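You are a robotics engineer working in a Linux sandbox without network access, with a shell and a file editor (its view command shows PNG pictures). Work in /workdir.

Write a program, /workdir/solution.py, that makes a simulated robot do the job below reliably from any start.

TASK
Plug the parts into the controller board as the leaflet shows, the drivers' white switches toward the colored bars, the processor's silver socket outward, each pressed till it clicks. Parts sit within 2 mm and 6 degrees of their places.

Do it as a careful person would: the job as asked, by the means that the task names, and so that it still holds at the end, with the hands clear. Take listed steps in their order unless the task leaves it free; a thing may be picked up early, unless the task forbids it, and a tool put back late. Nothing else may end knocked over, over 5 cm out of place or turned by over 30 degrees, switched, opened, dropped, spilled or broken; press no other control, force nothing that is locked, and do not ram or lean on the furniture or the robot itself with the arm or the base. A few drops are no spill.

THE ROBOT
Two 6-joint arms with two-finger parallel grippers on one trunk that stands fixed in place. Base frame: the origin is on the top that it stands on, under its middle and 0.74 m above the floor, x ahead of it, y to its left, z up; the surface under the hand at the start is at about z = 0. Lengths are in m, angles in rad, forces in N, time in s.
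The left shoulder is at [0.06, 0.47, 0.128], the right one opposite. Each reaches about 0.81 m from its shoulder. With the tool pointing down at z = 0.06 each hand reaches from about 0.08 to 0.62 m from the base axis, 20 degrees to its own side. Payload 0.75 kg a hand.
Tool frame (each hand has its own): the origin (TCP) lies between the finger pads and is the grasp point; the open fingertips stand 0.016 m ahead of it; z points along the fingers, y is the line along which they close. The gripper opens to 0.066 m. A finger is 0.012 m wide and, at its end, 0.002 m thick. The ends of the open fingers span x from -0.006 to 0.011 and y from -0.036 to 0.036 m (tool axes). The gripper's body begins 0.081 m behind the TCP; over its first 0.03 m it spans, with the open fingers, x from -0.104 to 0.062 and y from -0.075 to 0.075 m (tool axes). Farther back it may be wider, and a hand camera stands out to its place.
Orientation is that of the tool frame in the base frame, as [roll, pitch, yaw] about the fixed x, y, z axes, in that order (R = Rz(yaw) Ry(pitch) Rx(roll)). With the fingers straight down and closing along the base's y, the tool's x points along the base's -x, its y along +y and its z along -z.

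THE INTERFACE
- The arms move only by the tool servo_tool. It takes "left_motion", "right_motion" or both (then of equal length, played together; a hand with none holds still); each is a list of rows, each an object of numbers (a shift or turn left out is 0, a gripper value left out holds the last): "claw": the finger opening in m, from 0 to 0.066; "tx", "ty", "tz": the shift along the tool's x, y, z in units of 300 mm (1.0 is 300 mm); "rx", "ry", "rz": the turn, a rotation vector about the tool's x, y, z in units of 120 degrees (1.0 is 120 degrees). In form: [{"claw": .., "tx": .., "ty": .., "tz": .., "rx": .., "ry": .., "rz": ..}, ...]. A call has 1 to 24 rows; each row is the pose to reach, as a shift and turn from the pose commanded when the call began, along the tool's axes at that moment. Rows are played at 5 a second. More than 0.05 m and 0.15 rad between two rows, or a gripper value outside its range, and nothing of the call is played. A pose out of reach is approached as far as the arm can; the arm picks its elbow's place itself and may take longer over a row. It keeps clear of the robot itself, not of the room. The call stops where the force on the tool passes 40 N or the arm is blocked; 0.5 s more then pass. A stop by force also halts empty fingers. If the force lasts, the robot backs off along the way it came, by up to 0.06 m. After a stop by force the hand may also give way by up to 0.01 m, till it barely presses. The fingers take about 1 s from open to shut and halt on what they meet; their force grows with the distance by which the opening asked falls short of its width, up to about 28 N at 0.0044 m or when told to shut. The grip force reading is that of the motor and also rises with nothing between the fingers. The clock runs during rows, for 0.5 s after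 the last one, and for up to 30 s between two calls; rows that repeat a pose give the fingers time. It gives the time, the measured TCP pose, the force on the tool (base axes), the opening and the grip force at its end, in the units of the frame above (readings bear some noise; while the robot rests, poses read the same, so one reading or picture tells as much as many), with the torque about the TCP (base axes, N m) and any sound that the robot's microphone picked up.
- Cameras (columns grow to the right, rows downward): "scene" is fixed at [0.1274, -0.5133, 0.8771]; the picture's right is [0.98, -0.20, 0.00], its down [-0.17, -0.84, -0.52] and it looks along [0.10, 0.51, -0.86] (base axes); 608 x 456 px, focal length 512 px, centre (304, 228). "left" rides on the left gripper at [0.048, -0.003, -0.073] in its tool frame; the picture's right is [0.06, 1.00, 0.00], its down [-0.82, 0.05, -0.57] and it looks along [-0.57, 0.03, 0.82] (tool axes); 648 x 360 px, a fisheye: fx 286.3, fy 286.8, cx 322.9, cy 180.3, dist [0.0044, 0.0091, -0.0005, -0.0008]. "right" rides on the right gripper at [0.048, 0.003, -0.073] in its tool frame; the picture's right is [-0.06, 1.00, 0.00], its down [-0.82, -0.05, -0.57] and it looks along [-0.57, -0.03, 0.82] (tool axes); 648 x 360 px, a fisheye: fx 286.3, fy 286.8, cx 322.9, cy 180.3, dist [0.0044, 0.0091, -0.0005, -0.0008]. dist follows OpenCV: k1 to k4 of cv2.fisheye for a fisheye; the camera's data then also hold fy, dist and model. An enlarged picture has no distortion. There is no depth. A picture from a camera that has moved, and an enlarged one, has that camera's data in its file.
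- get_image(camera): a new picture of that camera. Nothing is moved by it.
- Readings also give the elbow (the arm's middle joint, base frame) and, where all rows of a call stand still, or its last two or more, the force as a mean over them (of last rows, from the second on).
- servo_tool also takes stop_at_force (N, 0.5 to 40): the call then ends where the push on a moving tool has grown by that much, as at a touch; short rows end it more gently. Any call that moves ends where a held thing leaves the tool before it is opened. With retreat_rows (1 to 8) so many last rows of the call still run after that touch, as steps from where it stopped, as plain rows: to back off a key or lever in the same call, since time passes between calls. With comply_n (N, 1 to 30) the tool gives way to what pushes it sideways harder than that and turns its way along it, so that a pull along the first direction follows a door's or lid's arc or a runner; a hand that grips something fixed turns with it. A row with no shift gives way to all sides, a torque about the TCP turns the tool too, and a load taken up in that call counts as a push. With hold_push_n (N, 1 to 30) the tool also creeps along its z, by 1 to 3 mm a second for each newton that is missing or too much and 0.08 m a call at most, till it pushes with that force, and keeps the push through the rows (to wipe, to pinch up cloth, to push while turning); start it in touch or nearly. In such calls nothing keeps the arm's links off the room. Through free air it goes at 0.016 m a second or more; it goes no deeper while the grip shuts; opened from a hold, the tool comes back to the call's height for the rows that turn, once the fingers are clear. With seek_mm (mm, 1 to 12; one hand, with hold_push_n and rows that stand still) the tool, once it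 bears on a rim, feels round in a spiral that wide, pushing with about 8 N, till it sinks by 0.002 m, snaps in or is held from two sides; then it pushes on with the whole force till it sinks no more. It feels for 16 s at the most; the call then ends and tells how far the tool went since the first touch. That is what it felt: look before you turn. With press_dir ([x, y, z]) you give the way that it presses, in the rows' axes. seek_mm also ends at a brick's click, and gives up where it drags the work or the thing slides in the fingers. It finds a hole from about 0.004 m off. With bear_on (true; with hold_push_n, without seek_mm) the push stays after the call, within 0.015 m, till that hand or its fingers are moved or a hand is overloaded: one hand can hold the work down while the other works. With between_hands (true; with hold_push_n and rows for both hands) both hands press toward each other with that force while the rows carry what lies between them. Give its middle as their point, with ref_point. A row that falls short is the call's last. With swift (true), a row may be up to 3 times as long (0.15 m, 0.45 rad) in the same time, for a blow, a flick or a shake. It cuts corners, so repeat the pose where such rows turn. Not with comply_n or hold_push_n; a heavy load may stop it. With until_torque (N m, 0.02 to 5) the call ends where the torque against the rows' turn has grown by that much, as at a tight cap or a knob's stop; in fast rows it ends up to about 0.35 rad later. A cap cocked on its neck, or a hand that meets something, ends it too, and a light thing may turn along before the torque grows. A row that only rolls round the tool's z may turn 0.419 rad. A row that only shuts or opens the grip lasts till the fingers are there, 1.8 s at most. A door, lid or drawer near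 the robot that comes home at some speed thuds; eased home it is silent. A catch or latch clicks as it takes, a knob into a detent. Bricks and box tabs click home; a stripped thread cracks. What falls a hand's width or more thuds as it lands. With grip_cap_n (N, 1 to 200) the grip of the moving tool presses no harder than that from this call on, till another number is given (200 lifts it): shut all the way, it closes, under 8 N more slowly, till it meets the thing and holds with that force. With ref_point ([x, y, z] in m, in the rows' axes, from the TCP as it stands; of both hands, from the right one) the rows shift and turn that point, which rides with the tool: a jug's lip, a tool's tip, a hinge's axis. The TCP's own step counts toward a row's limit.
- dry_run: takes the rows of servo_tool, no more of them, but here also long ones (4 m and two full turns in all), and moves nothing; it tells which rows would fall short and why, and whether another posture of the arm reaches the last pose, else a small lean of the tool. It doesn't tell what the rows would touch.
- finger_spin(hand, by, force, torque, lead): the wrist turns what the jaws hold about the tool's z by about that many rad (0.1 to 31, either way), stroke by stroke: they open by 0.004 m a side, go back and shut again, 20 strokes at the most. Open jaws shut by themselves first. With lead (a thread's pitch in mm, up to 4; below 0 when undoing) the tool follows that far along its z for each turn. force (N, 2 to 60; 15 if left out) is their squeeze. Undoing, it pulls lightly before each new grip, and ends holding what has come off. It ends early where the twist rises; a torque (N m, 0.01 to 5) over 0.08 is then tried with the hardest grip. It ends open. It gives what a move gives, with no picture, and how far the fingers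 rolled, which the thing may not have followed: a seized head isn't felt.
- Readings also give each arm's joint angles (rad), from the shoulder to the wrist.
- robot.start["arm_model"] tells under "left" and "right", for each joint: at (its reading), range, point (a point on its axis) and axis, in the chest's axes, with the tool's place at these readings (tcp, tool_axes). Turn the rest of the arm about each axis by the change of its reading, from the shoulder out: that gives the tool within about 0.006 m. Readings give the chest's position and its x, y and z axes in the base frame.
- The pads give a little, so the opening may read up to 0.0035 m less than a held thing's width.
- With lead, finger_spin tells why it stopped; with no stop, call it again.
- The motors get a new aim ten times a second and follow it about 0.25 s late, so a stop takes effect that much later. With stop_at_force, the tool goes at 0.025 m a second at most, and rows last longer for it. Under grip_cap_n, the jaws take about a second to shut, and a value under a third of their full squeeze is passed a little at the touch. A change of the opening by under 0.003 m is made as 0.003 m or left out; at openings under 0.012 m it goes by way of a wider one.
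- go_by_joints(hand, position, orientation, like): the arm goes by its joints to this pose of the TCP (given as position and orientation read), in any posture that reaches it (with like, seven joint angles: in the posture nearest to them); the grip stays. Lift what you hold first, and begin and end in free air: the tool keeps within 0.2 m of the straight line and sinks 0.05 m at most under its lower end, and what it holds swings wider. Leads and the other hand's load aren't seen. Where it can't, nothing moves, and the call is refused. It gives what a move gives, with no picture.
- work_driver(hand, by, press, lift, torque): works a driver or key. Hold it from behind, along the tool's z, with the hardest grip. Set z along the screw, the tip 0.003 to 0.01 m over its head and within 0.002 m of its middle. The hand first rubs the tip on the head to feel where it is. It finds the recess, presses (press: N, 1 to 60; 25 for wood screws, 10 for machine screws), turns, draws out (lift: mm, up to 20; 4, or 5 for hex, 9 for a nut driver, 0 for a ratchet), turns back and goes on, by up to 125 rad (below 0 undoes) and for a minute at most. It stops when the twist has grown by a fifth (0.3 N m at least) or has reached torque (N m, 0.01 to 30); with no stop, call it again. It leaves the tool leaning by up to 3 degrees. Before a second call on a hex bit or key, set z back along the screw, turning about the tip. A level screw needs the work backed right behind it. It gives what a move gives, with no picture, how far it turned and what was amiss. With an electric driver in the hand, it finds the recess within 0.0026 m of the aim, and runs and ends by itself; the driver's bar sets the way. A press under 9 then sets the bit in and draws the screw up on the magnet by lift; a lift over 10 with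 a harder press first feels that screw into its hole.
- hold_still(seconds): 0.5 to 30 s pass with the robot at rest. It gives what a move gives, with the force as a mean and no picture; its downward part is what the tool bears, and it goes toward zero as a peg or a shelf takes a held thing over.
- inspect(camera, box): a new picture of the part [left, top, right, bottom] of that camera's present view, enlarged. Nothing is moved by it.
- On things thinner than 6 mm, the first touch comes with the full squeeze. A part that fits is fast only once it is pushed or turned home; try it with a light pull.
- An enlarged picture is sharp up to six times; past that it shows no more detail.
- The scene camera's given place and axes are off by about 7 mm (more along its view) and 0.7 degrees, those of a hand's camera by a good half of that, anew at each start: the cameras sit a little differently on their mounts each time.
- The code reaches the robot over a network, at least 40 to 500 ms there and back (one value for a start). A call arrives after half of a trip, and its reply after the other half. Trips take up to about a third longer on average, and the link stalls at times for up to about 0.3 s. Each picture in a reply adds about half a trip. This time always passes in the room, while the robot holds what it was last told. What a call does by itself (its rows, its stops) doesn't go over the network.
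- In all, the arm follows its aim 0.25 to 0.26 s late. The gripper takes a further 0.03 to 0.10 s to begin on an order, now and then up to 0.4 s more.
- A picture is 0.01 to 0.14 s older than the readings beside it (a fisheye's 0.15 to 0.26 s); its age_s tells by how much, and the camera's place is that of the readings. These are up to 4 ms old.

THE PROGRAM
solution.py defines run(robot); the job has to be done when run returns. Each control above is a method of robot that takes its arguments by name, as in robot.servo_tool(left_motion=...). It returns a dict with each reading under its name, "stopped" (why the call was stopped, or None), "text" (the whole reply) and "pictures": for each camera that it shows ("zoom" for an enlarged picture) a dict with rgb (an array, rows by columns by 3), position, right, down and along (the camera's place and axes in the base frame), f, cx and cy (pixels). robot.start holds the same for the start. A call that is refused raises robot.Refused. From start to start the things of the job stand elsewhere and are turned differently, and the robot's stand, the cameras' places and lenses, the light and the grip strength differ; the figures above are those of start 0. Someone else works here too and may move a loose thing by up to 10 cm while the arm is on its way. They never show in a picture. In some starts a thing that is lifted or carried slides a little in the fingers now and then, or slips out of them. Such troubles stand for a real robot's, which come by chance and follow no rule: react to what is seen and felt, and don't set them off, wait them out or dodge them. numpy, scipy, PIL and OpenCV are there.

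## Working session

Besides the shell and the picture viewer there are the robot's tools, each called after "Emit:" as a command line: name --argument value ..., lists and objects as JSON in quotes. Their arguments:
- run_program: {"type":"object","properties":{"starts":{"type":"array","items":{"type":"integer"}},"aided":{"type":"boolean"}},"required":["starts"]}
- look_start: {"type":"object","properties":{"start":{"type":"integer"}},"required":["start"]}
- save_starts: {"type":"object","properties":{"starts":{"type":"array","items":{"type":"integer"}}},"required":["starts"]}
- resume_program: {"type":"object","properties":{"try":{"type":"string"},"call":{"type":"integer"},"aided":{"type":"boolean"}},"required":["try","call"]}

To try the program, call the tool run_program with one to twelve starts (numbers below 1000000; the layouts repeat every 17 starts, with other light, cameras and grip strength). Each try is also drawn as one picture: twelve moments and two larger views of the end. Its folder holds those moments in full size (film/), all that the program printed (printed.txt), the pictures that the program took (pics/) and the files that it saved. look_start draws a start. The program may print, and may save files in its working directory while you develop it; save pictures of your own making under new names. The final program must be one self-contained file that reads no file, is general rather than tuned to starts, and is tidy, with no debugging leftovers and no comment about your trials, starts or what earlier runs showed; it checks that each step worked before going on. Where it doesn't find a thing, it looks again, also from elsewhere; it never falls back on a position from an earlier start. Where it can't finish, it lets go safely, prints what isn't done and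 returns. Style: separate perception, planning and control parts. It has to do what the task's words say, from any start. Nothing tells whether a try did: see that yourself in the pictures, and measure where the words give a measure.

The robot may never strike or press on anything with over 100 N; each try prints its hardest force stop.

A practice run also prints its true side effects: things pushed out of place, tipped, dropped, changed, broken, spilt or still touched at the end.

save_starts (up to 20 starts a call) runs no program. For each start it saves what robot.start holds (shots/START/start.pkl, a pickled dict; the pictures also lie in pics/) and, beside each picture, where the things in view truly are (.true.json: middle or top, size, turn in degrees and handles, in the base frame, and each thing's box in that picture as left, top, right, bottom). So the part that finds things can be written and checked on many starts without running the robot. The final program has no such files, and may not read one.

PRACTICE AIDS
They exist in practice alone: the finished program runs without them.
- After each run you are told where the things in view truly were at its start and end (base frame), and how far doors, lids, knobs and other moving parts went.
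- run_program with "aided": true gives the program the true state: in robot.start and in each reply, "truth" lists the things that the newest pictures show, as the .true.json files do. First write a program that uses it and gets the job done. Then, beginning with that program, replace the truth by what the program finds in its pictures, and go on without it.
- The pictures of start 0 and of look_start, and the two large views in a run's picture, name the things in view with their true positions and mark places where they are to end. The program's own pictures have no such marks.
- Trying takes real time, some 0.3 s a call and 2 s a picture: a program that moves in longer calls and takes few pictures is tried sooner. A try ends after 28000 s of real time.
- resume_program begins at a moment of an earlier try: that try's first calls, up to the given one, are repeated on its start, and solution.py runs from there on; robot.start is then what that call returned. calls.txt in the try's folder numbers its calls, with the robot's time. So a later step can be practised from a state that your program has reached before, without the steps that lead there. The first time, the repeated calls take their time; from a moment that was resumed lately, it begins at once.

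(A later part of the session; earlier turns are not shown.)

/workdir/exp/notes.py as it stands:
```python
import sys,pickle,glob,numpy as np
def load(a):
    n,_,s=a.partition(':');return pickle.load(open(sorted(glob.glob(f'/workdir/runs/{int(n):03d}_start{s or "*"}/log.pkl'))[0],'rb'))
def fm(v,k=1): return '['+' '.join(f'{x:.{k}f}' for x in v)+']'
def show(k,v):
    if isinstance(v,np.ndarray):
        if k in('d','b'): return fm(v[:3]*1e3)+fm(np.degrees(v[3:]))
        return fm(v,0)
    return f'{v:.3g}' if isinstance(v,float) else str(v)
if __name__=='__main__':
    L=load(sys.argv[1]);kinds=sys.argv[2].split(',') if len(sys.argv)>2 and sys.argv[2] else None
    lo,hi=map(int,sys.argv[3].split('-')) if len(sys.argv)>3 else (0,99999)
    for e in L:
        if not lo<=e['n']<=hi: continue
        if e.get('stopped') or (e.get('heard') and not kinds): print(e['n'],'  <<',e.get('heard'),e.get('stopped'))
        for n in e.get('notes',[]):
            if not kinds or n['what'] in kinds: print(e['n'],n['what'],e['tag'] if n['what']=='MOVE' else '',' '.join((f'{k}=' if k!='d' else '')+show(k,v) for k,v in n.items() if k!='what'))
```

```bash
cd /workdir; cat src/j_plan.py src/i_room.py
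```

```text
# ======================================================================================
# Planning: which part goes where, by which hand, and along which way
# ======================================================================================

CARRY_HEIGHT = 0.06
SIDES = {"left": 1, "right": -1}


@dataclass(eq=False)
class Move:
    cost: float
    part: Part
    side: str
    grip: Grip
    goal: np.ndarray          # where the part is to be, in the room
    slot: Slot = None         # None: it is brought onto the table, to be taken up from there in a better way
    drags: bool = False       # whether it is pulled along the table instead of being lifted


@dataclass(eq=False)
class Load:
    kind: Kind
    grip: Grip
    pose: np.ndarray          # the part's pose in the tool
    support: float = 0.72     # how well its last picture bore it out

    @property
    def present_grip(self):
        return replace(self.grip, tool=inverse(self.pose))


def cheapest(moves):
    return min(filter(None, moves), key=lambda move: move.cost, default=None)


def tilt_of(placed, upright=1):
    return np.arccos(np.clip(upright * placed[2, 2], -1, 1))


def tilt_cost(tool):
    return (tilt_of(tool, -1) / (20 * DEG)) ** 2


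def seats(slot):
    return slot.kind.alike(slot.seat())


def nearest_seat(slot, placed):
    return min(seats(slot), key=lambda seat: gap(seat, placed)[1])


class Planner:
    SET_DOWN_COST = 3.0

    def __init__(self, scene):
        self.scene, self.calibration = scene, scene.calibration

    def room(self, side, tool):
        """How far the arm is from its limits at a pose. It also has to stay off its own base, the post and the walls."""
        chain, (right, left) = self.calibration.chains[side], self.scene.ground.edges
        wrist, shoulder = (tool[:3, 3] - chain.hand * tool[:3, 2])[:2], chain.shoulder[:2]
        reach, angles = wrist - shoulder, self.calibration.angles_for(side, tool)
        nearest = shoulder + reach * np.clip(-shoulder @ reach / (reach @ reach), 0, 1)
        elbow = shoulder + chain.upper * np.cos(angles[1]) * unit(reach)
        if np.linalg.norm(reach) < 0.14 or np.linalg.norm(nearest) < 0.085 or not right + 0.055 < elbow[1] < left - 0.055:
            return -1.0
        return chain.room(angles)

    def strain(self, side, tool):
        """The cost of working at a pose, coming down on it from above."""
        room = min(self.room(side, tool), self.room(side, shifted(tool, 0.025 * Z)))
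        return tilt_cost(tool) + 0.12 / (room + 0.05) if room > 0.06 else np.inf

    def holds(self, kind, placed, heights, among=None):
        """The cost of each (side, grip) with which a hand can hold a part that is at this pose."""
        costs = {}
        for grip, sides in among.items() if among is not None else ((grip, SIDES) for grip in grips_for(kind)):
            tool = placed @ grip.tool
            if tilt_of(tool, -1) < 62 * DEG:
                strains = {(side, grip): self.strain(side, tool) for side in sides}
                opening = min(strains.values()) < np.inf and heights.opening_for(tool, grip.width)
                if opening:
                    extra = grip.cost / 2 + (grip.width + MARGINS[0] - opening) / (2 * MM)
                    costs.update((hold, cost + extra) for hold, cost in strains.items() if cost < np.inf)
        return costs

    def plugging_holds(self, kind, seat, heights):
        """As `holds`, but a camera that would see the board at a flat angle counts against a hold."""
        def slant(side, grip):
            sight = (seat @ grip.tool)[:3, :3] @ unit(FINGERTIP - self.calibration.mounts[side][:3, 3])
            return np.arccos(-sight[2])
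        return {hold: cost + (slant(*hold) / (50 * DEG)) ** 4 for hold, cost in self.holds(kind, seat, heights).items()}

    def next_move(self, slots, shunned=()):
        """The best first move toward filling one of these slots, or None. What has fallen on the board comes first."""
        parts = [part for part in self.scene.loose if any(slot.kind is part.kind for slot in slots)]
        fallen = [part for part in parts if self.scene.floor(part.middle[None])[0] > 2 * PLATE_TOP * MM]
        stuck = (part for part in parts if not self.holds(part.kind, part.pose, HeightMap(self.scene, part)))
        return (self._best_move(fallen, slots, shunned) or self._best_move(parts, slots, shunned)
                or cheapest(map(self._by_dragging, stuck)))

    def _best_move(self, parts, slots, shunned):
        slots, heights = [slot for slot in slots if any(slot.kind is part.kind for part in parts)], HeightMap(self.scene)
        sources = {part: {hold: cost + 3 * shunned.count((part.kind, *hold)) + 2 * (part.support == 0) for hold, cost
                          in self.holds(part.kind, part.pose, HeightMap(self.scene, part)).items()} for part in parts}
        goals = [(slot, self.scene.board @ seat, self.plugging_holds(slot.kind, self.scene.board @ seat, heights))
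                 for slot in slots for seat in seats(slot)]
        best = cheapest(Move(source[hold] + cost, part, *hold, goal, slot) for part, source in sources.items()
                        for slot, goal, ends in goals if slot.kind is part.kind for hold, cost in ends.items() if hold in source)
        for part in sorted(parts, key=lambda part: min(sources[part].values(), default=np.inf)):
            ends = {}
            for hold, cost in (entry for slot, _, costs in goals if slot.kind is part.kind for entry in costs.items()):
                ends[hold] = min(cost, ends.get(hold, np.inf))
            least = self.SET_DOWN_COST + min(sources[part].values(), default=np.inf) + min(ends.values(), default=np.inf)
            if least < (best.cost if best else np.inf):
                best = cheapest([best, self._by_way_of_table(part, sources[part], ends)])
                if best:
                    break
        return best

    def _by_way_of_table(self, part, starts, ends):
        """The best move that sets a part down so that it can then be plugged in, or at least lies more upright."""
        heights = HeightMap(self.scene, part)
        spots = self.free_spots(part, heights)
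        for rests in ([part.kind.usual_rest], part.kind.rests):
            moves = [move for rest in rests for twin in (part.kind.alike(rest) if abs(rest[2, 2]) < 0.99 else [rest])
                     for move in self._set_downs(part, twin, spots, heights, starts, ends)]
            if moves:
                return cheapest(moves)
        return None

    def _set_downs(self, part, rest, spots, heights, starts, ends):
        kind, first, second = part.kind, by_grip(starts, rest), by_grip(ends, rest)
        for spot, yaw in itertools.product(spots, range(0, 360, 30)):
            placed = pose(rotation=about_z(yaw * DEG)) @ rest
            placed = shifted(placed, (spot - apply(placed, kind.shape.middle)) * (1, 1, 0))
            there = self.holds(kind, placed, heights, first)
            if there:
                hold = min(there, key=lambda hold: starts[hold] + there[hold])
                onward = min((cost + ends[hold] for hold, cost in self.holds(kind, placed, heights, second).items()),
                             default=30 + 10 * gap_in_tilt(placed, kind.usual_rest))
                yield Move(self.SET_DOWN_COST + starts[hold] + there[hold] + onward, part, *hold, placed)

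    def _by_dragging(self, part):
        """The best move that drags a part to where it can be gripped, or at least nearer to the robot."""
        kind, heights, goals = part.kind, HeightMap(self.scene, part), []
        flat = kind in FUSES and abs(part.pose[2, 1]) > 0.85
        for distance, angle in itertools.product((0.022, 0.032, 0.042) if flat else (0.03, 0.06), range(0, 360, 30)):
            goal = shifted(kind.laid_flat(part.pose), distance * about_z(angle * DEG) @ X)
            if heights.clearance(apply(goal, kind.shape.corners), heights.snug) > -0.5 * MM:
                onward = min(self.holds(kind, goal, heights).values(), default=20)
                goals.append((distance / 0.02 + np.linalg.norm(goal[:2, 3]) / 0.04 + onward, goal))
        ways = ([(side, touch) for side, rotation in self.stances(part.middle, (-15, 0, 15, 30)) for touch in touches(part, rotation)]
                if flat else itertools.product(SIDES, clasps(part)))
        moves = []
        for side, grip in ways:
            start = self._dragging_cost(side, grip, part.pose @ grip.tool, heights) + grip.cost
            moves += [Move(start + cost, part, side, grip, goal, drags=True) for cost, goal in goals if start < np.inf]
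        return next((move for move in sorted(moves, key=lambda move: move.cost)
                     if self._dragging_cost(move.side, move.grip, dragged(move, part.pose), heights) < np.inf), None)

    def _dragging_cost(self, side, grip, tool, heights):
        return self.strain(side, tool) if heights.admits(tool, grip.width and grip.width + MARGINS[1]) else np.inf

    def way_to_table(self, side, load, placed):
        """The best move that sets down a part that a hand holds at this pose. If it has slid far in, the fingertips may land first."""
        return self._by_way_of_table(Part(load.kind, placed), {(side, load.present_grip): 0, (side, load.grip): 20}, {})

    def can_plug(self, side, load, seat):
        """Whether a part can still be plugged in as it now lies in the fingers."""
        distance, angle = gap(inverse(load.grip.tool), load.pose)
        tool = seat @ inverse(load.pose)
        return distance < 2 * MM and angle < 4 * DEG or (
            self.room(side, tool) > 0.03 and HeightMap(self.scene).admits(shifted(tool, 1.5 * MM * Z), load.grip.width + 5 * MM))

    def pressing_pose(self, slot, rather):
        """The side, the pose and the opening for pressing straight down on the part that stands in a slot, or None."""
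        placed, heights, options = self.scene.placed[slot], HeightMap(self.scene, slot), []
        for side, press in itertools.product(SIDES, presses_for(slot.kind)):
            tips = apply(placed @ press.tool, FINGERTIP + np.outer((-1, 1), press.width / 2 * Y))
            rotation = nearest_seat(slot, placed)[:3, :3] @ press.tool[:3, :3]
            tool = self.scene.board @ pose(np.r_[tips.mean(axis=0)[:2], tips[:, 2].max()] - rotation @ FINGERTIP, rotation)
            cost = self.strain(side, tool) + press.cost + (side != rather)
            if cost < np.inf and heights.admits(shifted(tool, -slot.kind.stroke / 2 * Z), press.width):
                options.append((cost, side, tool, press.width))
        return min(options, key=lambda option: option[0])[1:] if options else None

    def free_spots(self, part, heights, count=5):
        """Bare spots with room around them, spread out, and within easy reach of both hands where that can be."""
        grid = self.scene.ground.grid
        free = cv2.distanceTransform(np.uint8(heights.heights[::2, ::2] == 0), cv2.DIST_L2, 3) * Ground.CELL
        reaches = [np.linalg.norm((grid - chain.shoulder)[..., :2], axis=-1) for chain in self.calibration.chains.values()]
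        merit = np.minimum(free, 0.06) - np.maximum(*reaches)
        merit[(free < part.kind.shape.radius + 0.016) | (grid[..., 0] < 0.1) | ~self.scene.ground.bare] = -np.inf
        chosen = []
        while len(chosen) < count and merit.max() > -np.inf:
            chosen.append(grid.reshape(-1, 3)[merit.argmax()])
            merit[np.linalg.norm(grid - chosen[-1], axis=-1) < 0.04 * len(chosen)] = -np.inf
        return chosen

    def raised(self, side, tool, height):
        """The pose with the fingertips lifted to a height, and moved to or from the shoulder as far as the arm needs."""
        tool = shifted(tool, max(0, height - apply(tool, FINGERTIP)[2]) * Z)
        inward = unit((self.calibration.chains[side].shoulder - tool[:3, 3]) * (1, 1, 0))
        options = (shifted(tool, inward * steps * 0.004) for steps, in outward(25))
        return next((option for option in options if self.room(side, option) > 0.05), tool)

    def route(self, side, start, goal, load):
        """Joint angles to pass through between two raised poses, with these points (tool's frame) kept in the clear."""
        chain, heights = self.calibration.chains[side], HeightMap(self.scene)
        points = np.vstack([HAND_BODY, load])
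        end = self.calibration.angles_for(side, goal)

        def drawn_in(angles, radius, height):
            middle = chain.angles(pose(chain.shoulder * (1, 1, 0) + (radius, 0, height), POINTING_DOWN))
            return np.r_[angles[0], middle[1:5], angles[5]]

        def clearance(way):
            return min(heights.clearance(apply(self.calibration.tool(side, angles), points), heights.roomy)
                       for a, b in zip([start] + way, way) for angles in np.linspace(a, b, 24))

        ways = [[end]] + [[drawn_in(angles, radius, height) for angles in via] + [end]
                          for radius, height in ((0.46, 0.12), (0.36, 0.16), (0.3, 0.22))
                          for via in ([(start + end) / 2], [start], [end], [start, end])]
        enough = min(0.004, clearance([start]), heights.clearance(apply(goal, points), heights.roomy)) - 0.001
        return next((way for way in ways if clearance(way) > enough), None) or max(ways, key=clearance)

    def hiding_places(self):
        """Spots all over the table, first those where bare table borders on what is unknown."""
        ground = self.scene.ground
        known = ground.bare | ~ground.is_off(self.scene.board)
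        share = cv2.blur(np.float32(known), (30, 30))[::28, ::28].ravel()
        spots = ground.grid[::28, ::28].reshape(-1, 3)
        within = (spots[:, 0] > 0.05) & (spots[:, 0] < 0.7) & (np.abs(spots[:, 1]) < 0.6) & (share > 0.1)
        return list(spots[within][np.argsort(share[within])])

    def stances(self, point, leans):
        """Ways for either hand to stand over a point, its fingers leaning away from the shoulder by these degrees."""
        for (side, chain), lean, yaw in itertools.product(self.calibration.chains.items(), leans, range(0, 360, 45)):
            yield side, about_z(heading(point - chain.shoulder)) @ about_y(-lean * DEG) @ about_z(yaw * DEG) @ POINTING_DOWN

    def viewpoints(self, point, distance):
        """Poses, each with its side, from which a hand's camera sees a point clear of the fingers. The easiest first."""
        heights, options = HeightMap(self.scene), []
        for side, rotation in self.stances(point, (0, 15, 30)):
            offset = self.calibration.mounts[side][:3, 3] + distance * unit(np.array([-0.2, 0, 1]))
            tool = pose(point - rotation @ offset, rotation)
            cost = self.strain(side, tool)
            if cost < np.inf and heights.admits(shifted(tool, -0.02 * Z), 0.066):
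                options.append((cost, side, tool))
        return [(side, tool) for _, side, tool in sorted(options, key=lambda option: option[0])]


def dragged(move, placed):
    """Where the tool ends that drags a part from this pose."""
    return shifted(placed @ move.grip.tool, apply(move.goal, move.part.kind.shape.middle) - apply(placed, move.part.kind.shape.middle))


def by_grip(holds, rest):
    """The sides of the holds that best suit a part in this way of lying, listed under their grips."""
    costs = {hold: cost + tilt_cost(rest @ hold[1].tool) for hold, cost in holds.items()}
    sides = {}
    for side, grip in sorted(costs, key=costs.get)[:30]:
        sides.setdefault(grip, []).append(side)
    return sides


# ======================================================================================
# Planning: room for the hand, and ways to hold the parts
# ======================================================================================

def lattice(*ranges):
    """Points about 16 mm apart that fill a box, which is given by its ranges in mm."""
    axes = [np.linspace(low, high, int(np.ceil((high - low) / 16)) + 1) for low, high in ranges]
    return np.array(list(itertools.product(*axes))) * MM


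HAND_BODY = np.vstack([lattice((-104, -55), (-25, 25), (-137, -97)), lattice((40, 62), (-18, 18), (-95, -76)),
                       lattice((-30, 30), (-75, 75), (-110, -80)), lattice((-35, 35), (-35, 35), (-235, -125))[::2],
                       lattice((-18, 30), (-40, 40), (-40, -40)), lattice((-30, 25), (-48, 48), (-55, -55))])


MARGINS = np.array([11, 8, 6]) * MM       # by how much the fingers open beyond a part, the best first


@lru_cache(maxsize=None)
def finger_points(opening):
    sections = [finger_section(opening, side, back * MM) for side in (-1, 1) for back in (0, 2, 4, 7, 10, 14, 19, 25, 32, 40)]
    return np.vstack([np.linspace(section[a], section[b], 5) for section in sections for a, b in ((0, 1), (2, 3))])


class HeightMap:
    """How high things stand at each spot of the table."""

    CELL = Ground.CELL / 2
    LEAFLET_SLOPE = 1.55

    def __init__(self, scene, without=None):
        self.origin = scene.ground.grid[0, 0, :2] - self.CELL / 2
        self.heights = np.kron(self._furniture(scene), np.ones((2, 2), np.float32))
        for chain in scene.calibration.chains.values():
            self._post(chain.shoulder, 0.125, 0.02)
            self._post(chain.shoulder, 0.065, 0.4)
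        self._post(np.zeros(3), 0.055, 0.05)
        self._post(np.zeros(3), 0.035, 1.0)
        self._stamp(PLAIN_BOARD, scene.board)
        for shape, placed in scene.placed_solids(without) + [part.solid for part in scene.loose if part is not without]:
            self._stamp(shape, placed)
        self.snug = cv2.dilate(self.heights, np.ones((3, 3), np.uint8))
        self.roomy = cv2.dilate(self.heights, cv2.getStructuringElement(cv2.MORPH_ELLIPSE, (15, 15))) + 6 * MM

    def _furniture(self, scene):
        """Small unknown things count as low. Large ones rise away from the robot, as the leaning leaflet does."""
        ground = scene.ground
        flat = ground.grid[..., :2]
        taken = ~ground.bare & (ground.seen | (flat[..., 0] > 0.25)) & ground.is_off(scene.board)
        known = ([(np.zeros(3), 0.075)] + [(chain.shoulder, 0.15) for chain in scene.calibration.chains.values()]
                 + [(part.middle, part.kind.shape.radius + 0.006) for part in scene.loose])
        for middle, radius in known:
            taken &= np.linalg.norm(flat - middle[:2], axis=-1) > radius
        square = np.ones((3, 3), np.uint8)
        taken = cv2.morphologyEx(cv2.morphologyEx(np.uint8(taken), cv2.MORPH_CLOSE, square), cv2.MORPH_OPEN, square)
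        _, labels, stats, _ = cv2.connectedComponentsWithStats(taken)
        large = (stats[labels, cv2.CC_STAT_AREA] * Ground.CELL ** 2 > 0.01) & (taken > 0)
        depth = np.cumsum(large, axis=1) * Ground.CELL * large
        heights = np.clip(self.LEAFLET_SLOPE * depth, 0.02, 0.27) * (large | (taken > 0) & ground.seen)
        return np.float32(np.where((flat[..., 1] < ground.edges[0]) | (flat[..., 1] > ground.edges[1]), 1, heights))

    def _cells(self, points):
        return (points[..., :2] - self.origin) / self.CELL

    def _fill(self, outline, height):
        cells = self._cells(outline)
        low = np.clip(np.floor(cells.min(axis=0)).astype(int), 0, len(self.heights) - 1)
        high = np.maximum(np.ceil(cells.max(axis=0)).astype(int), low) + 1
        window = self.heights[low[1]:high[1], low[0]:high[0]]
        layer = np.zeros_like(window)
        cv2.fillConvexPoly(layer, cv2.convexHull(np.int32(np.round((cells - low) * 16))), float(height), shift=4)
        np.maximum(window, layer, out=window)

    def _post(self, middle, radius, height):
        angles = np.arange(24) * 15 * DEG
        self._fill(middle[:2] + radius * np.c_[np.cos(angles), np.sin(angles)], height)

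    def _stamp(self, shape, placed):
        for corners in apply(placed, shape.corners).reshape(-1, 8, 3):
            self._fill(corners, corners[:, 2].max())

    def clearance(self, points, layer):
        across, down = np.clip(np.round(self._cells(points)).astype(int), 0, len(layer) - 1).T
        return np.min(points[:, 2] - layer[down, across])

    def opening_for(self, tool, width):
        """The opening with which the fingers can come down around something of this width, or None."""
        return next((width + margin for margin in MARGINS if self.admits(tool, width + margin)), None)

    def admits(self, tool, opening):
        """Whether the hand has room at this pose, and so all the way straight down to it."""
        return (self.clearance(apply(tool, finger_points(opening)), self.snug) > 0
                and self.clearance(apply(tool, HAND_BODY), self.roomy) > 0)


@dataclass(frozen=True, eq=False)
class Grip:
    tool: np.ndarray          # the tool's pose in the part's frame
    width: float
    cost: float
    central: bool             # whether a push from this grip goes through the middle of the pins


SIDEWAYS = [angle + half for angle in range(50, 131, 10) for half in (0, 180)]


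def pinches(axis, width, spot, cost, angles=range(0, 360, 10), short=0.0):
    """The grips that close along an axis on a spot, or short of it (all in mm), coming from these angles about the axis."""
    grips = []
    for angle, closing in itertools.product(angles, (axis, -axis)):
        approach = turn(closing, angle * DEG) @ (Y if axis[2] else -Z)
        rotation = np.c_[np.cross(closing, approach), closing, approach]
        tool = pose((np.array(spot) - short * approach) * MM - rotation @ FINGERTIP, rotation)
        grips.append(Grip(tool, width * MM, cost, np.hypot(*spot[:2]) < 5))
    return grips


@lru_cache(maxsize=None)
def grips_for(kind):
    """All grips, from every side, in which the fingers touch the part at their tips alone."""
    top = kind.shape.high[:, 2].max() / MM
    if kind is BLOCK:
        handles = [(Y, 13.9, (0, 0, 13.5), 0), (X, 21, (0, 0, 13.5), 0.05)]
    elif kind in (BLUE_DRIVER, GOLD_DRIVER):
        handles = [(X, 18.1, (0, 1.5, 15), 0), (Y, 21, (0, 4.5, 18), 2.5), (X, 24, (0, 0, 9.3), 2), (Y, 32, (0, 0, 9.3), 2)]
        handles += [(Y, 21, (x, 4.5, 22), 4, SIDEWAYS) for x in (-5, 5)]
        handles += [(Z, top, (x, 4.5, top / 2), 5, range(50, 311, 10)) for x in (-6, 6)]
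    elif kind is PROCESSOR:
        handles = [(Y, 15.9, (-16.5, 0, 15.5), 0), (X, 21, (-20.55, 0, 16), 1), (Y, 19.7, (0, 0, 9.3), 2)]
    elif kind is RELAY:
        handles = [(X, 25.9, (0, 0, 24), 0), (Y, 25.8, (0, 0, 24), 0)]
    else:
        handles = [(X, 18, (0, 0, 11), 0), (X, 18, (0, 0, 11), 0.32, range(-60, 61, 10), 3.2), (Y, 4.6, (0, 0, 12), 0.5)]
        handles += [(X, 19.1, (0, 0, z), 2 + abs(z - 18) / 2, SIDEWAYS) for z in (18, 21)] + [(X, 18, (0, 0, 5), 3, SIDEWAYS)]
        handles += [(Z, 19.1, (x, 0, 9.55), 4 + abs(x) / 5, (-10, 0, 10, 170, 180, 190), -1.1) for x in (-4, 0, 4)]
    return [grip for handle in handles for grip in pinches(*handle)
            if not kind.shape.holds(apply(grip.tool @ pose(MM * Z), finger_points(grip.width + 1.5 * MM)))]


def touches(part, rotation):
    """The ways for shut fingertips, turned like this in the room, to rest on the face of a fuse that lies flat."""
    tips = finger_points(0.0)
    levels = tips @ rotation[2]
    lowest = tips[levels < levels.min() + 0.7 * MM].mean(axis=0)
    for x, z in itertools.product((0, -6, 6), (13, 9, 17)):
        spot = apply(part.pose, np.array([x, 2.3 * np.sign(part.pose[2, 1]), z]) * MM)
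        yield Grip(inverse(part.pose) @ pose(spot - rotation @ lowest, rotation), 0.0, np.hypot(x, z - 13) / 4, False)


def clasps(part):
    """The ways to shut the fingers on a part askew, which does for pulling it along the table."""
    corners = apply(part.pose, part.kind.shape.corners)
    spot = np.minimum(part.middle, (np.inf, np.inf, corners[:, 2].min() + 8 * MM))
    for axis in (about_z(angle * DEG) @ X for angle in range(0, 180, 15)):
        width = np.ptp(corners @ axis) / MM
        for grip in pinches(axis, width, spot / MM, width / 20, range(-50, 51, 10)) if width < 50 else ():
            yield replace(grip, tool=inverse(part.pose) @ grip.tool)


def presses_for(kind):
    """The ways for both fingertips to press on a part from above."""
    top = kind.shape.high[:, 2].max() / MM
    if kind is PROCESSOR:
        crowns = [(X, 16, (10, 0, 11.3), 0), (Y, 7, (4, 0, 11.3), 1)]
    elif kind in (BLUE_DRIVER, GOLD_DRIVER):
        crowns = [(Y, 10, (0, 2, top), 0), (X, 10, (0, 1, top), 0.3)]
    else:
        crowns = [(X, 11, (0, 0, top), 0), (Y, {BLOCK: 7, RELAY: 11}.get(kind, 0), (0, 0, top), 0.5)]
    return [press for crown in crowns for press in pinches(*crown, range(-30, 31, 10))]
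```

```bash
cd /workdir/exp; cat v9.py; cat tr.py; rm -f ../tmp/a.png; python v9.py 030:417 503,507,512,518,540,557
```

```text
from lib import *
from notes import load
import sys
L=load(sys.argv[1]);ns=[int(a) for a in sys.argv[2].split(',')]
ims=[]
for n in ns:
    while not L[n]['pics']: n+=1
    im=cv2.resize(pic(L[n])['rgb'],(432,432),interpolation=cv2.INTER_AREA).copy();cv2.putText(im,str(n),(5,20),0,0.7,(255,255,0),2);ims.append(im)
show(ims,min(3,len(ims)))
from lg import *
import sys
from notes import load
L=load(sys.argv[1]);name=sys.argv[2];lo,hi=map(int,sys.argv[3].split('-'));seen=set()
for e in L[lo:hi+1]:
    for x in e.get('truth') or []:
        k=(tuple(x['centre']),x['yaw'],x['tilt'])
        if name in x['name'] and k not in seen: seen.add(k);print(e['n'],e['call'],e['tag'],k)
```

View /workdir/tmp/a.png

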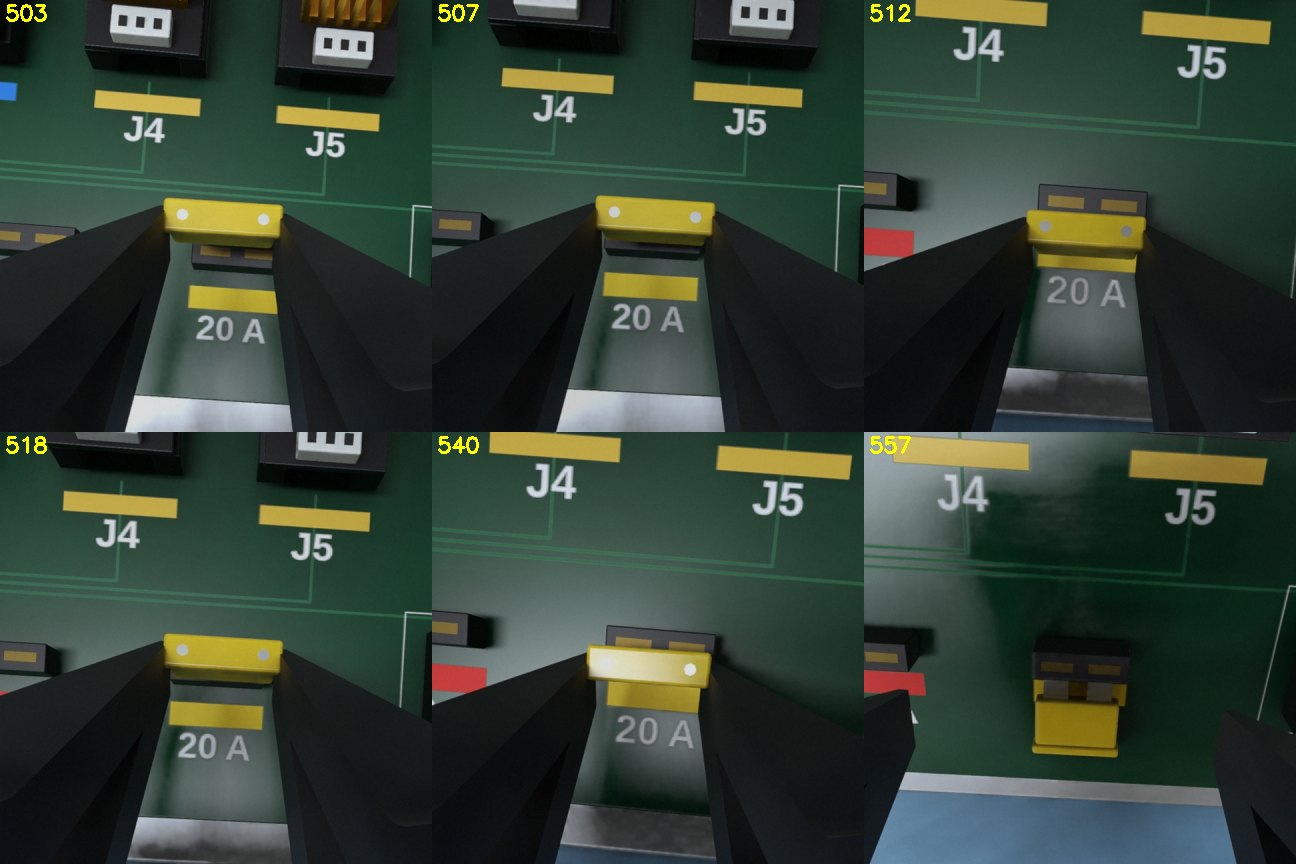

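```bash
cd /workdir/exp; python tr.py 030:417 "yellow" 490-620; cat lib.py | head -80
```

```text
490 servo_tool the processor's socket ((0.124, 0.058, 0.002), 114.0, 87)
501 servo_tool 20 A ((0.338, 0.017, 0.059), 90.0, 1)
502 servo_tool 20 A ((0.337, 0.019, 0.041), 91.0, 0)
504 servo_tool 20 A ((0.336, 0.017, 0.038), 90.0, 0)
505 servo_tool 20 A ((0.336, 0.016, 0.036), 90.0, 1)
506 servo_tool 20 A ((0.336, 0.016, 0.035), 90.0, 0)
508 servo_tool 20 A ((0.333, 0.016, 0.027), 90.0, 1)
509 servo_tool 20 A ((0.33, 0.017, 0.022), 90.0, 8)
510 servo_tool 20 A ((0.33, 0.017, 0.022), 90.0, 10)
513 servo_tool 20 A ((0.33, 0.018, 0.04), 91.0, 10)
515 servo_tool 20 A ((0.337, 0.016, 0.039), 90.0, 5)
516 servo_tool 20 A ((0.336, 0.016, 0.037), 90.0, 5)
517 servo_tool 20 A ((0.336, 0.015, 0.035), 90.0, 5)
519 servo_tool 20 A ((0.335, 0.015, 0.031), 90.0, 5)
520 servo_tool 20 A ((0.334, 0.016, 0.03), 90.0, 5)
522 servo_tool 20 A ((0.329, 0.019, 0.022), 91.0, 12)
524 servo_tool 20 A ((0.329, 0.021, 0.022), 91.0, 13)
526 servo_tool 20 A ((0.328, 0.022, 0.042), 91.0, 12)
528 servo_tool 20 A ((0.334, 0.016, 0.042), 90.0, 12)
529 servo_tool 20 A ((0.335, 0.016, 0.038), 90.0, 12)
530 servo_tool 20 A ((0.336, 0.015, 0.037), 91.0, 12)
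532 servo_tool 20 A ((0.336, 0.014, 0.031), 91.0, 12)
533 servo_tool 20 A ((0.336, 0.015, 0.031), 91.0, 12)
534 servo_tool 20 A ((0.335, 0.016, 0.028), 91.0, 13)
535 servo_tool 20 A ((0.335, 0.016, 0.029), 90.0, 13)
536 servo_tool 20 A ((0.334, 0.016, 0.026), 91.0, 12)
537 servo_tool 20 A ((0.334, 0.016, 0.025), 91.0, 12)
538 servo_tool 20 A ((0.333, 0.016, 0.025), 90.0, 2)
539 servo_tool 20 A ((0.333, 0.017, 0.025), 91.0, 2)
541 servo_tool 20 A ((0.324, 0.017, 0.015), 90.0, 87)
584 servo_tool 20 A ((0.324, 0.02, 0.015), 85.0, 87)
586 servo_tool 20 A ((0.324, 0.017, 0.015), 88.0, 90)
587 servo_tool 20 A ((0.324, 0.019, 0.015), 88.0, 87)
601 servo_tool 20 A ((0.324, 0.019, 0.015), 90.0, 88)
602 servo_tool 20 A ((0.33, 0.018, 0.062), -20.0, 45)
603 servo_tool 20 A ((0.335, 0.018, 0.041), -85.0, 9)
605 servo_tool 20 A ((0.339, 0.018, 0.036), -90.0, 1)
606 servo_tool 20 A ((0.338, 0.017, 0.035), -90.0, 0)
607 servo_tool 20 A ((0.338, 0.017, 0.034), -90.0, 0)
609 servo_tool 20 A ((0.337, 0.015, 0.031), -91.0, 0)
610 servo_tool 20 A ((0.337, 0.015, 0.031), -90.0, 2)
611 servo_tool 20 A ((0.337, 0.015, 0.03), -91.0, 1)
612 servo_tool 20 A ((0.337, 0.015, 0.032), -91.0, 1)
613 servo_tool 20 A ((0.337, 0.016, 0.031), -90.0, 2)
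614 servo_tool 20 A ((0.337, 0.016, 0.029), -90.0, 1)
615 servo_tool 20 A ((0.336, 0.016, 0.024), -91.0, 5)
617 servo_tool 20 A ((0.337, 0.016, 0.025), -91.0, 1)
import glob as _g
def note(**k): pass
TAG=[None]
exec(''.join(open(f).read() for f in sorted(_g.glob('/workdir/src/*.py'))))
from lg import *
np.set_printoptions(precision=4,suppress=True,linewidth=200)
def overlay(picture,shape,placed,occluders=(),up=1,im=None,backdrop=None):
    e=Edges(picture,shape,placed,3,occluders,backdrop)
    if im is None: im=cv2.resize(picture.rgb,None,fx=up,fy=up,interpolation=cv2.INTER_CUBIC)
    s=np.max(e.strength*np.exp(-0.5*(e.offsets/1.2)**2),axis=1) if len(e.pixels) else []
    for u,k in zip(e.pixels,s): cv2.circle(im,tuple(int(v) for v in np.round(((u+0.5)*up-0.5)*16)),14,(255,255,0) if k>0.3 else (255,0,255),-1,cv2.LINE_AA,4)
    return im
def rpose(e,h): return pose(e[h+'_position'],Rotation.from_euler('xyz',e[h+'_orientation']).as_matrix())
def with_readings(L):
    last=None
    for e in L:
        if 'left_position' in e: last=e
        e['R']=last
    return L
def fm(v,k=1): return '['+' '.join(f'{x:.{k}f}' for x in v)+']'
def st(s): return fm(s[:3]*1e3)+fm(np.degrees(s[3:]))
KIND={k.name:k for k in KINDS};SLOT={s.name:s for st_ in LEAFLET_STEPS for s in st_}
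def restore(L,n):
    """the view and the scene at a logged picture"""
    s=L[n]['state'];chains={side:Chain(L[0]['arm_model'][side],np.array(L[0]['chest position'])) for side in SIDES}
    c=Calibration(chains,s['mounts']);c.offsets=dict(s['offsets']);c.mounts=dict(s['mounts']);c.board=s['board'];c.covariance=s['covariance']
    sc=Scene(c);sc.loose=[Part(KIND[k],p) for k,p in s['loose']];sc.lost=[Part(KIND[k],p) for k,p in s['lost']];sc.placed={SLOT[k]:p for k,p in s['placed'].items()}
    return View(c,s['side'],s['angles'],s['opening'],Picture(pic(L[n])),s['gain']),sc
def restore_ground(L,sc,upto):
    """rebuilds the ground of a restored scene from the logged survey pictures"""
    for e in L[:upto]:
        if 'state' in e and e['kw']['box']==[162,0,486,180]:
            v,s=restore(L,e['n']);sc.ground.add(v,(s if s.loose else sc).solids(board=BOARD_OUTLINE))
def begun(L):
    """a Job after replaying the logged survey through the present code"""
    class Robot:
        Refused=KeyboardInterrupt
        def reply(s,e):
            r={k:v for k,v in e.items() if k not in('pics','call','kw','n','tag','notes','state','load')}
            r['pictures']={k:pic(e,k) for k in e['pics']};return r
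        def __init__(s): s.n=0;s.start=s.reply(L[0])
        def __getattr__(s,name):
            def f(**kw):
                s.n+=1;assert L[s.n]['call']==name,(s.n,name,L[s.n]['call']);return s.reply(L[s.n])
            return f
    job=Job(Robot());job.begin();return job
```

```bash
cd /workdir; cat src/d_fit.py; sed -n 1,173p src/c_models.py
```

```text
# ======================================================================================
# Perception: pictures and fitting a model to their edges
# ======================================================================================

class Picture:
    """A picture with its lens. Points and rays are in the camera's own axes."""

    def __init__(self, data):
        self.rgb = np.asarray(data["rgb"])
        self.height, self.width = self.rgb.shape[:2]
        self.focal = np.array([data["f"], data.get("fy", data["f"])], float)
        self.centre = np.array([data["cx"], data["cy"]], float) - 0.5
        self.fisheye = np.asarray(data["dist"], float) if data.get("model") == "fisheye" else None
        self.stated_pose = pose(data["position"], Rotation.from_matrix(
            np.c_[data["right"], data["down"], data["along"]]).as_matrix())
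        self.smooth = cv2.GaussianBlur(self.rgb.astype(np.float32), (0, 0), 0.8)

    def _bend(self, angle):
        return angle * (1 + sum(k * angle ** (2 * n + 2) for n, k in enumerate(self.fisheye)))

    def project(self, points):
        points = np.asarray(points, float)
        if self.fisheye is None:
            return self.centre + self.focal * points[..., :2] / np.maximum(points[..., 2:], 1e-6)
        side = np.maximum(np.linalg.norm(points[..., :2], axis=-1, keepdims=True), 1e-9)
        return self.centre + self.focal * points[..., :2] * self._bend(np.arctan2(side, points[..., 2:])) / side

    def rays(self, pixels):
        flat = (np.asarray(pixels, float) - self.centre) / self.focal
        if self.fisheye is None:
            return np.concatenate([flat, np.ones_like(flat[..., :1])], axis=-1)
        bent = np.maximum(np.linalg.norm(flat, axis=-1, keepdims=True), 1e-9)
        angle = bent
        for _ in range(4):
            angle = angle - (self._bend(angle) - bent)
        return np.concatenate([flat / bent * np.sin(angle), np.cos(angle)], axis=-1)

    def shows(self, pixels, border=0):
        inside = np.all((pixels >= border) & (pixels <= np.array([self.width, self.height]) - 1 - border), axis=-1)
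        if self.fisheye is not None:
            inside &= np.linalg.norm(pixels - self.centre, axis=-1) < 0.48 * self.width - border
        return inside

    def sample(self, pixels):
        pixels = pixels.astype(np.float32)
        return cv2.remap(self.smooth, pixels[..., 0], pixels[..., 1], cv2.INTER_LINEAR, borderMode=cv2.BORDER_REPLICATE)


def hidden_by(occluders, points):
    """Which of these points (camera axes) lie behind one of the (shape, pose in the camera) pairs."""
    hidden = np.zeros(len(points), bool)
    for shape, placed in occluders:
        hidden |= shape.cast(inverse(placed)[:3, 3], points @ placed[:3, :3])[0] < 1
    return hidden


class Edges:
    """The model's visible edge samples at one pose, each with the picture's edges found across it."""

    CANDIDATES = 4

    def __init__(self, picture, shape, placed, search, occluders=(), backdrop=None):
        self.picture = picture
        eye = inverse(placed)[:3, 3]
        points = shape.outline_points(eye)
        seen = apply(placed, points)
        index = np.flatnonzero((seen[:, 2] > 0.01) & picture.shows(picture.project(seen), 4))
        index = index[shape.cast(eye, shape.points[index] - eye)[0] > 1 - 0.15 * MM / np.linalg.norm(seen[index], axis=1)]
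        index = index[~hidden_by(occluders, seen[index])]
        expected, real = self._contrast(shape, index, eye, backdrop)
        self.index, self.expected = index[real], expected[real]
        self.points = points[self.index]
        self.printed = ~shape.solid[shape.owner[self.index]]
        self.pixels = picture.project(seen[self.index])
        ahead = picture.project(apply(placed, self.points + 0.1 * MM * shape.tangent[self.index]))
        along = unit(ahead - self.pixels)
        self.normals = np.c_[along[:, 1], -along[:, 0]]
        self.offsets, self.strength = self._search(along, search)

    def _contrast(self, shape, index, eye, backdrop):
        """The change of colour expected across each sample (zero: any), and whether it is an edge at all."""
        rays = shape.points[index] - eye
        aside = unit(np.cross(shape.tangent[index], rays)) * 0.2 * MM
        sides = [shape.cast(eye, rays + sign * aside, prints=True) for sign in (-1, 1)]
        (reach_a, box_a, face_a), (reach_b, box_b, face_b) = sides
        palette = np.vstack([shape.colour, backdrop if backdrop is not None else np.full(3, np.nan)])
        change = np.nan_to_num(np.log(palette[box_b] + 20) - np.log(palette[box_a] + 20))
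        size = np.linalg.norm(change, axis=1)
        jump = np.abs(np.minimum(reach_a, 9) - np.minimum(reach_b, 9)) * np.linalg.norm(rays, axis=1) > 2 * MM
        real = (size > 0) | ((box_a < 0) != (box_b < 0)) | ((box_a >= 0) & ((face_a != face_b) | jump))
        flush = (face_a == face_b) & ~jump
        return unit(change) * ((size > 1.2) | (flush & (size > 0.4)))[:, None], real

    def _search(self, along, search):
        if not len(along):
            return np.zeros((2, 0, self.CANDIDATES))
        steps = np.arange(-search - 2, search + 3, dtype=float)
        line = self.pixels[:, None] + steps[:, None] * self.normals[:, None]
        profile = sum(self.picture.sample(line + k * along[:, None]) for k in (-1.2, 0, 1.2)) / 3
        slope = (profile[:, 2:] - profile[:, :-2]) / np.sqrt(profile.mean(axis=(1, 2)) + 15)[:, None, None]
        response = np.where(self.expected.any(axis=1)[:, None], np.einsum("nsc,nc->ns", slope, self.expected),
                            np.linalg.norm(slope, axis=2))
        before, peak, after = response[:, :-2], response[:, 1:-1], response[:, 2:]
        is_peak = (peak > before) & (peak >= after) & (peak > 0) & self.picture.shows(line[:, 2:-2])
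        offsets = steps[2:-2] + np.clip((after - before) / np.maximum(2 * (2 * peak - before - after), 1e-6), -0.5, 0.5)
        strength = is_peak * peak ** 3 / (np.abs(peak) ** 3 + 1.0)
        best = np.argsort(-strength * np.exp(-0.3 * (offsets / search) ** 2), axis=1)[:, :self.CANDIDATES]
        return np.take_along_axis(offsets, best, 1), np.take_along_axis(strength, best, 1)

    def moved(self, seen):
        """How far the samples have gone across their edges, if they now lie at these camera points."""
        return np.sum((self.picture.project(seen) - self.pixels) * self.normals, axis=-1)

    def pull(self, moved, sigma):
        """For each sample: how far off the picture's edge lies, and the trust in that."""
        miss = self.offsets - moved[:, None]
        weight = self.strength * np.exp(-0.5 * (miss / sigma) ** 2)
        total = weight.sum(axis=1)
        return (weight * miss).sum(axis=1) / (total + 1e-9), total / (total + 0.25)


@dataclass
class Fit:
    pose: np.ndarray          # the model's frame in the camera's axes
    support: float            # the share of its visible edges that the picture bears out
    count: int
    information: np.ndarray   # about the model's origin, in the camera's axes


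def best_of(*fits):
    return max(fits, key=lambda fit: fit.support)


def first_good(fits, enough):
    """The first of these fits that is good enough, or else the best."""
    best = None
    for fit in fits:
        best = best_of(fit, best or fit)
        if best.support > enough:
            break
    return best


def fit_pose(picture, shape, guess, reach, prior=None, occluders=(), backdrop=None):
    """Moves a model from a guess that is right within about `reach` pixels onto the picture's edges."""
    prior = stiffness(0.03, 0.3) if prior is None else prior
    placed, support, count, information = guess, 0.0, 0, np.zeros((6, 6))
    sigma = max(reach / 2, 1.5)
    while True:
        edges = Edges(picture, shape, placed, int(np.ceil(2.5 * sigma)) + 1, occluders, backdrop)
        count = len(edges.points)
        if count < 20:
            return Fit(placed, 0.0, count, information)
        base = apply(placed, edges.points)
        slopes = np.stack([edges.moved(apply(nudged(placed, step), edges.points)) - edges.moved(base)
                           for step in np.eye(6) * 1e-5], axis=1) / 1e-5
        last = sigma <= 1.5
        for width in np.geomspace(sigma, 0.8 if last else sigma / 2.2, 10):
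            miss, trust = edges.pull(edges.moved(apply(placed, edges.points)), width)
            information = (slopes.T * trust) @ slopes / (2 * width) ** 2
            push = (slopes.T * trust) @ miss / (2 * width) ** 2 + prior @ step_between(placed, guess)
            placed = nudged(placed, np.linalg.solve(information + prior, push))
        if last:
            miss = edges.offsets - edges.moved(apply(placed, edges.points))[:, None]
            support = float(np.mean(np.max(edges.strength * np.exp(-0.5 * (miss / 1.2) ** 2), axis=1)))
            return Fit(placed, support, count, information)
        sigma = max(sigma / 2.2, 1.5)


def pin_rows(count, half_gap, along_x):
    """Two header strips with their pins, under a small circuit board."""
    boxes = []
    for side in (-half_gap, half_gap):
        parts = [("black", 0, (6, 8.5), 2.54 * count, 2.5)] + [("brass", at, (0, 6), 0.8, 0.8) for at in row(count, 2.54)]
        for colour, at, z, length, width in parts:
            boxes.append(box(colour, at, side, z, length, width) if along_x else box(colour, side, at, z, width, length))
    return boxes


def block_boxes():
    boxes = [box("green", 0, 0, (7.8, 21.7), 21, 13.9, 0.8), box("green", 0, 0, (0, 7.8), 18.9, 9.8, 0.6)]
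    for x in row(4, 5.08):
        boxes += [box("steel", x, 0, (21.7,), 3.7, 3.7, disc=True), box("black", x, 0, (21.7,), 0.66, 3)]
        boxes += [box("black", x, y, (11.3, 16.4), 3.4, 0) for y in (-6.95, 6.95)]
    return boxes


def driver_boxes(colour, top):
    return ([box("black", 0, 0, (8.5, 10.1), 24, 32), box(colour, 0, 4.5, (10.1, 12.7), 18.1, 21),
             box("white", 0, -12.05, (10.1, 14.1), 12.1, 6.05, 0.4)]
            + [box(colour, x, 4.5, (12.7, top), 1.5, 21) for x in row(6, 3.32)]
            + [box("black", x, -12.05, (14.1,), 1.65, 1.65) for x in row(3, 3.5)] + pin_rows(10, 10.16, False))


def processor_boxes():
    return [box("red", 0, 0, (8.5, 10.1), 62, 19.7), box("steel", -20.55, 0, (10.1, 23.5), 21, 15.9, 0.4),
            box("black", 4, 0, (10.1, 11.3), 12, 12), box("black", 18.5, 0, (10.1, 10.9), 5.7, 5.7),
            box("white", 26, 0, (10.1, 12.2), 4.1, 4.1)] + pin_rows(22, 7.62, True)


def relay_boxes():
    return ([box("black", 0, 0, (10.1, 35.9), 25.9, 25.8, 1.0), box("white", 0, 0, (35.9,), 18.3, 8.2)]
            + [box("steel", x, y, (0, 10.1), 0.8, 6.4) for x in (-8, 8) for y in (-6, 6)])


def fuse_boxes(colour):
    return ([box(colour, 0, 0, (6.6, 16.9), 18, 4.6, 0.6), box(colour, 0, 0, (16.9, 19.1), 19.1, 5.2, 0.6)]
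            + [box("steel", x, 0, (0, 6.6), 5.3, 0.7) for x in (-4.7, 4.7)]
            + [box("white", x, 0, (19.1,), 1.8, 1.8, disc=True) for x in (-6.5, 6.5)])


PLATE_TOP, PCB_TOP = 3, 12.6
COLUMNS = row(6, 42)


def board_boxes(contacts=True):
    """The board's frame: x from J1 to J6, y toward the motor sockets, z up from the table."""
    level = (PCB_TOP,)
    boxes = [box("plate", 0, 0, (0, PLATE_TOP), 294, 184), box("pcb", 0, 0, (PCB_TOP - 1.6, PCB_TOP), 269.8, 159.8)]
    boxes += [box("white", x, y, (PCB_TOP + 1.2,), 5.6, 5.6, disc=True) for x in (-129, 0, 129) for y in (-74, 74)]

    def socket(x, y, size, height, holes, hole_size):
        boxes.append(box("black", x, y, (PCB_TOP, PCB_TOP + height), *size))
        if contacts:
            boxes.extend(box("brass", x + a, y + b, (PCB_TOP + height,), *hole_size) for a, b in holes)

    for number, x in enumerate(COLUMNS):
        boxes += [box("sky" if number < 3 else "sand", x, -13, level, 24.15, 4.15),
                  box("white", x, 8, (PCB_TOP + 5.3,), 6.5, 6.5, disc=True)]
        for side in (-1, 1):
            wall = (PCB_TOP, PCB_TOP + 9)
            boxes += [box("green", x, 58 + side * 6.47, wall, 24.2, 2.3), box("green", x + side * 10.95, 58, wall, 2.3, 15.24)]
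            socket(x + side * 10.16, 8, (5.6, 28.2), 8.5, [(0, b) for b in row(10, 2.54)], (1.8, 1.8))
    for side in (-1, 1):
        socket(-80, -48 + side * 7.62, (58.7, 5.6), 8.5, [(a, 0) for a in row(22, 2.54)], (1.8, 1.8))
        socket(100 + side * 8, -48, (5.6, 23), 11, [(0, -6), (0, 6)], (2, 7.5))
    for x, colour in ((0, "red"), (44, "yellow")):
        socket(x, -48, (19.2, 5.6), 9, [(-4.7, 0), (4.7, 0)], (6.4, 2))
        boxes.append(box(colour, x, -57, level, 20.15, 5.15))
    return boxes


BOARD = Shape(board_boxes(), spacing=1.5)
PLAIN_BOARD = Shape(board_boxes(contacts=False), spacing=3)

FINGERTIP = np.array([3.5, 0, 16]) * MM


def finger_section(opening, side, back):
    """The corners of a finger's cross-section, this far behind its tip, in the tool's frame."""
    low_x, high_x = -1.5 * MM - 0.373 * back, 8.56 * MM + 0.188 * back
    inner, outer = opening / 2 - 0.12 * MM + 0.103 * back, opening / 2 + 1.33 * MM + 0.456 * back
    return np.array([(x, side * y, FINGERTIP[2] - back)
                     for x, y in ((low_x, inner), (high_x, inner), (high_x, outer), (low_x, outer))])


def fingers(opening, length=0.04):
    """Both fingers. They toe in, so it is their tips that hold a thing."""
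    return Wedges([[finger_section(opening, side, back) for back in (0, length)] for side in (-1, 1)], sampled=0.85)


def resting_poses(shape, symmetric):
    """The ways in which a thing can lie on a table, the steadiest first."""
    rests = []
    for *normal, offset in np.unique(ConvexHull(shape.corners).equations.round(5), axis=0):
        rotation = Rotation.align_vectors([-Z], [normal])[0].as_matrix()
        rest = pose(-offset * Z, rotation)
        corners, middle = apply(rest, shape.corners), apply(rest, shape.mass_centre)
        sole = cv2.convexHull(np.float32(corners[corners[:, 2] < 0.02 * MM, :2] / MM))
        steadiness = cv2.pointPolygonTest(sole, tuple(middle[:2] / MM), True) * MM / middle[2]
        twins = [np.array(normal), np.array(normal) * ((-1, -1, 1) if symmetric else 1)]
        if steadiness > 0.12 and all(-other[2, :3] @ twin < 0.99 for _, other in rests for twin in twins):
            rests.append((steadiness, rest))
    return [rest for _, rest in sorted(rests, key=lambda entry: -entry[0])]


def settled(shape, placed, floor):
    """The pose in which a thing comes to rest from this one, sinking and tipping onto the heights that `floor` gives."""
    for _ in range(4):
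        centre, points = apply(placed, shape.mass_centre), apply(placed, np.vstack([shape.corners, shape.points[::3]]))
        rises = np.c_[np.ones(len(points)), np.cross(points - centre, Z)[:, :2]]
        lift, *tip = linprog([1, 0, 0], -rises, points[:, 2] - floor(points), bounds=[(-1, 1), (-0.2, 0.2), (-0.2, 0.2)]).x
        placed = pose(centre + lift * Z, turn([*tip, 0])) @ shifted(placed, -centre)
        if np.linalg.norm(tip) < 0.02:
            break
    return placed


class Kind:
    """A sort of part. Its frame has z up from the tips of its pins, and x and y as on the board."""

    def __init__(self, name, boxes, colour, symmetric, mouth, stroke):
        self.name, self.shape, self.colour = name, Shape(boxes, 0.5 if "fuse" in name else 0.8), colour
        self.symmetric = symmetric        # whether it also fits its socket turned by half a turn
        self.mouth = mouth * MM           # the socket's height over the circuit board
        self.stroke = stroke * MM         # how far the part goes into the socket
        self.rests = resting_poses(self.shape, symmetric)
        self.usual_rest = self.rests[0] if "fuse" in name else np.eye(4)

    def alike(self, placed):
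        """The poses in which the part looks as it does in this one."""
        return [placed @ pose(rotation=about_z(yaw)) for yaw in (0, np.pi)[:1 + self.symmetric]]

    def laid_flat(self, placed):
        """The nearest pose in which the part lies on the bare table."""
        rests = [twin for rest in self.rests for twin in self.alike(rest)]
        return levelled(placed, min(rests, key=lambda rest: gap_in_tilt(placed, rest)))


BLOCK = Kind("terminal block", block_boxes(), "green", True, 9, 7)
BLUE_DRIVER = Kind("blue driver", driver_boxes("blue", 27.1), "blue", False, 8.5, 6)
GOLD_DRIVER = Kind("gold driver", driver_boxes("gold", 22.1), "gold", False, 8.5, 6)
PROCESSOR = Kind("processor", processor_boxes(), "red", False, 8.5, 6)
RED_FUSE = Kind("red fuse", fuse_boxes("red"), "red", True, 9, 6)
YELLOW_FUSE = Kind("yellow fuse", fuse_boxes("yellow"), "yellow", True, 9, 6)
RELAY = Kind("relay", relay_boxes(), "black", True, 11, 9.5)
FUSES = [RED_FUSE, YELLOW_FUSE]
KINDS = [BLOCK, BLUE_DRIVER, GOLD_DRIVER, PROCESSOR, RED_FUSE, YELLOW_FUSE, RELAY]


@dataclass(frozen=True, eq=False)
class Slot:
    name: str
    kind: Kind
    x: float
    y: float

    def seat(self, height=0.0):
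        """The part's pose on the board, this far above being home."""
        return pose((self.x * MM, self.y * MM, PCB_TOP * MM + self.kind.mouth - self.kind.stroke + height))


LEAFLET_STEPS = [
    [Slot(f"MOTOR {n + 1}", BLOCK, x, 58) for n, x in enumerate(COLUMNS)],
    [Slot(f"J{n + 1}", BLUE_DRIVER, COLUMNS[n], 8) for n in range(3)],
    [Slot(f"J{n + 1}", GOLD_DRIVER, COLUMNS[n], 8) for n in range(3, 6)],
    [Slot("the processor's socket", PROCESSOR, -80, -48)],
    [Slot("10 A", RED_FUSE, 0, -48), Slot("20 A", YELLOW_FUSE, 44, -48)],
    [Slot("the relay's socket", RELAY, 100, -48)],
]
```

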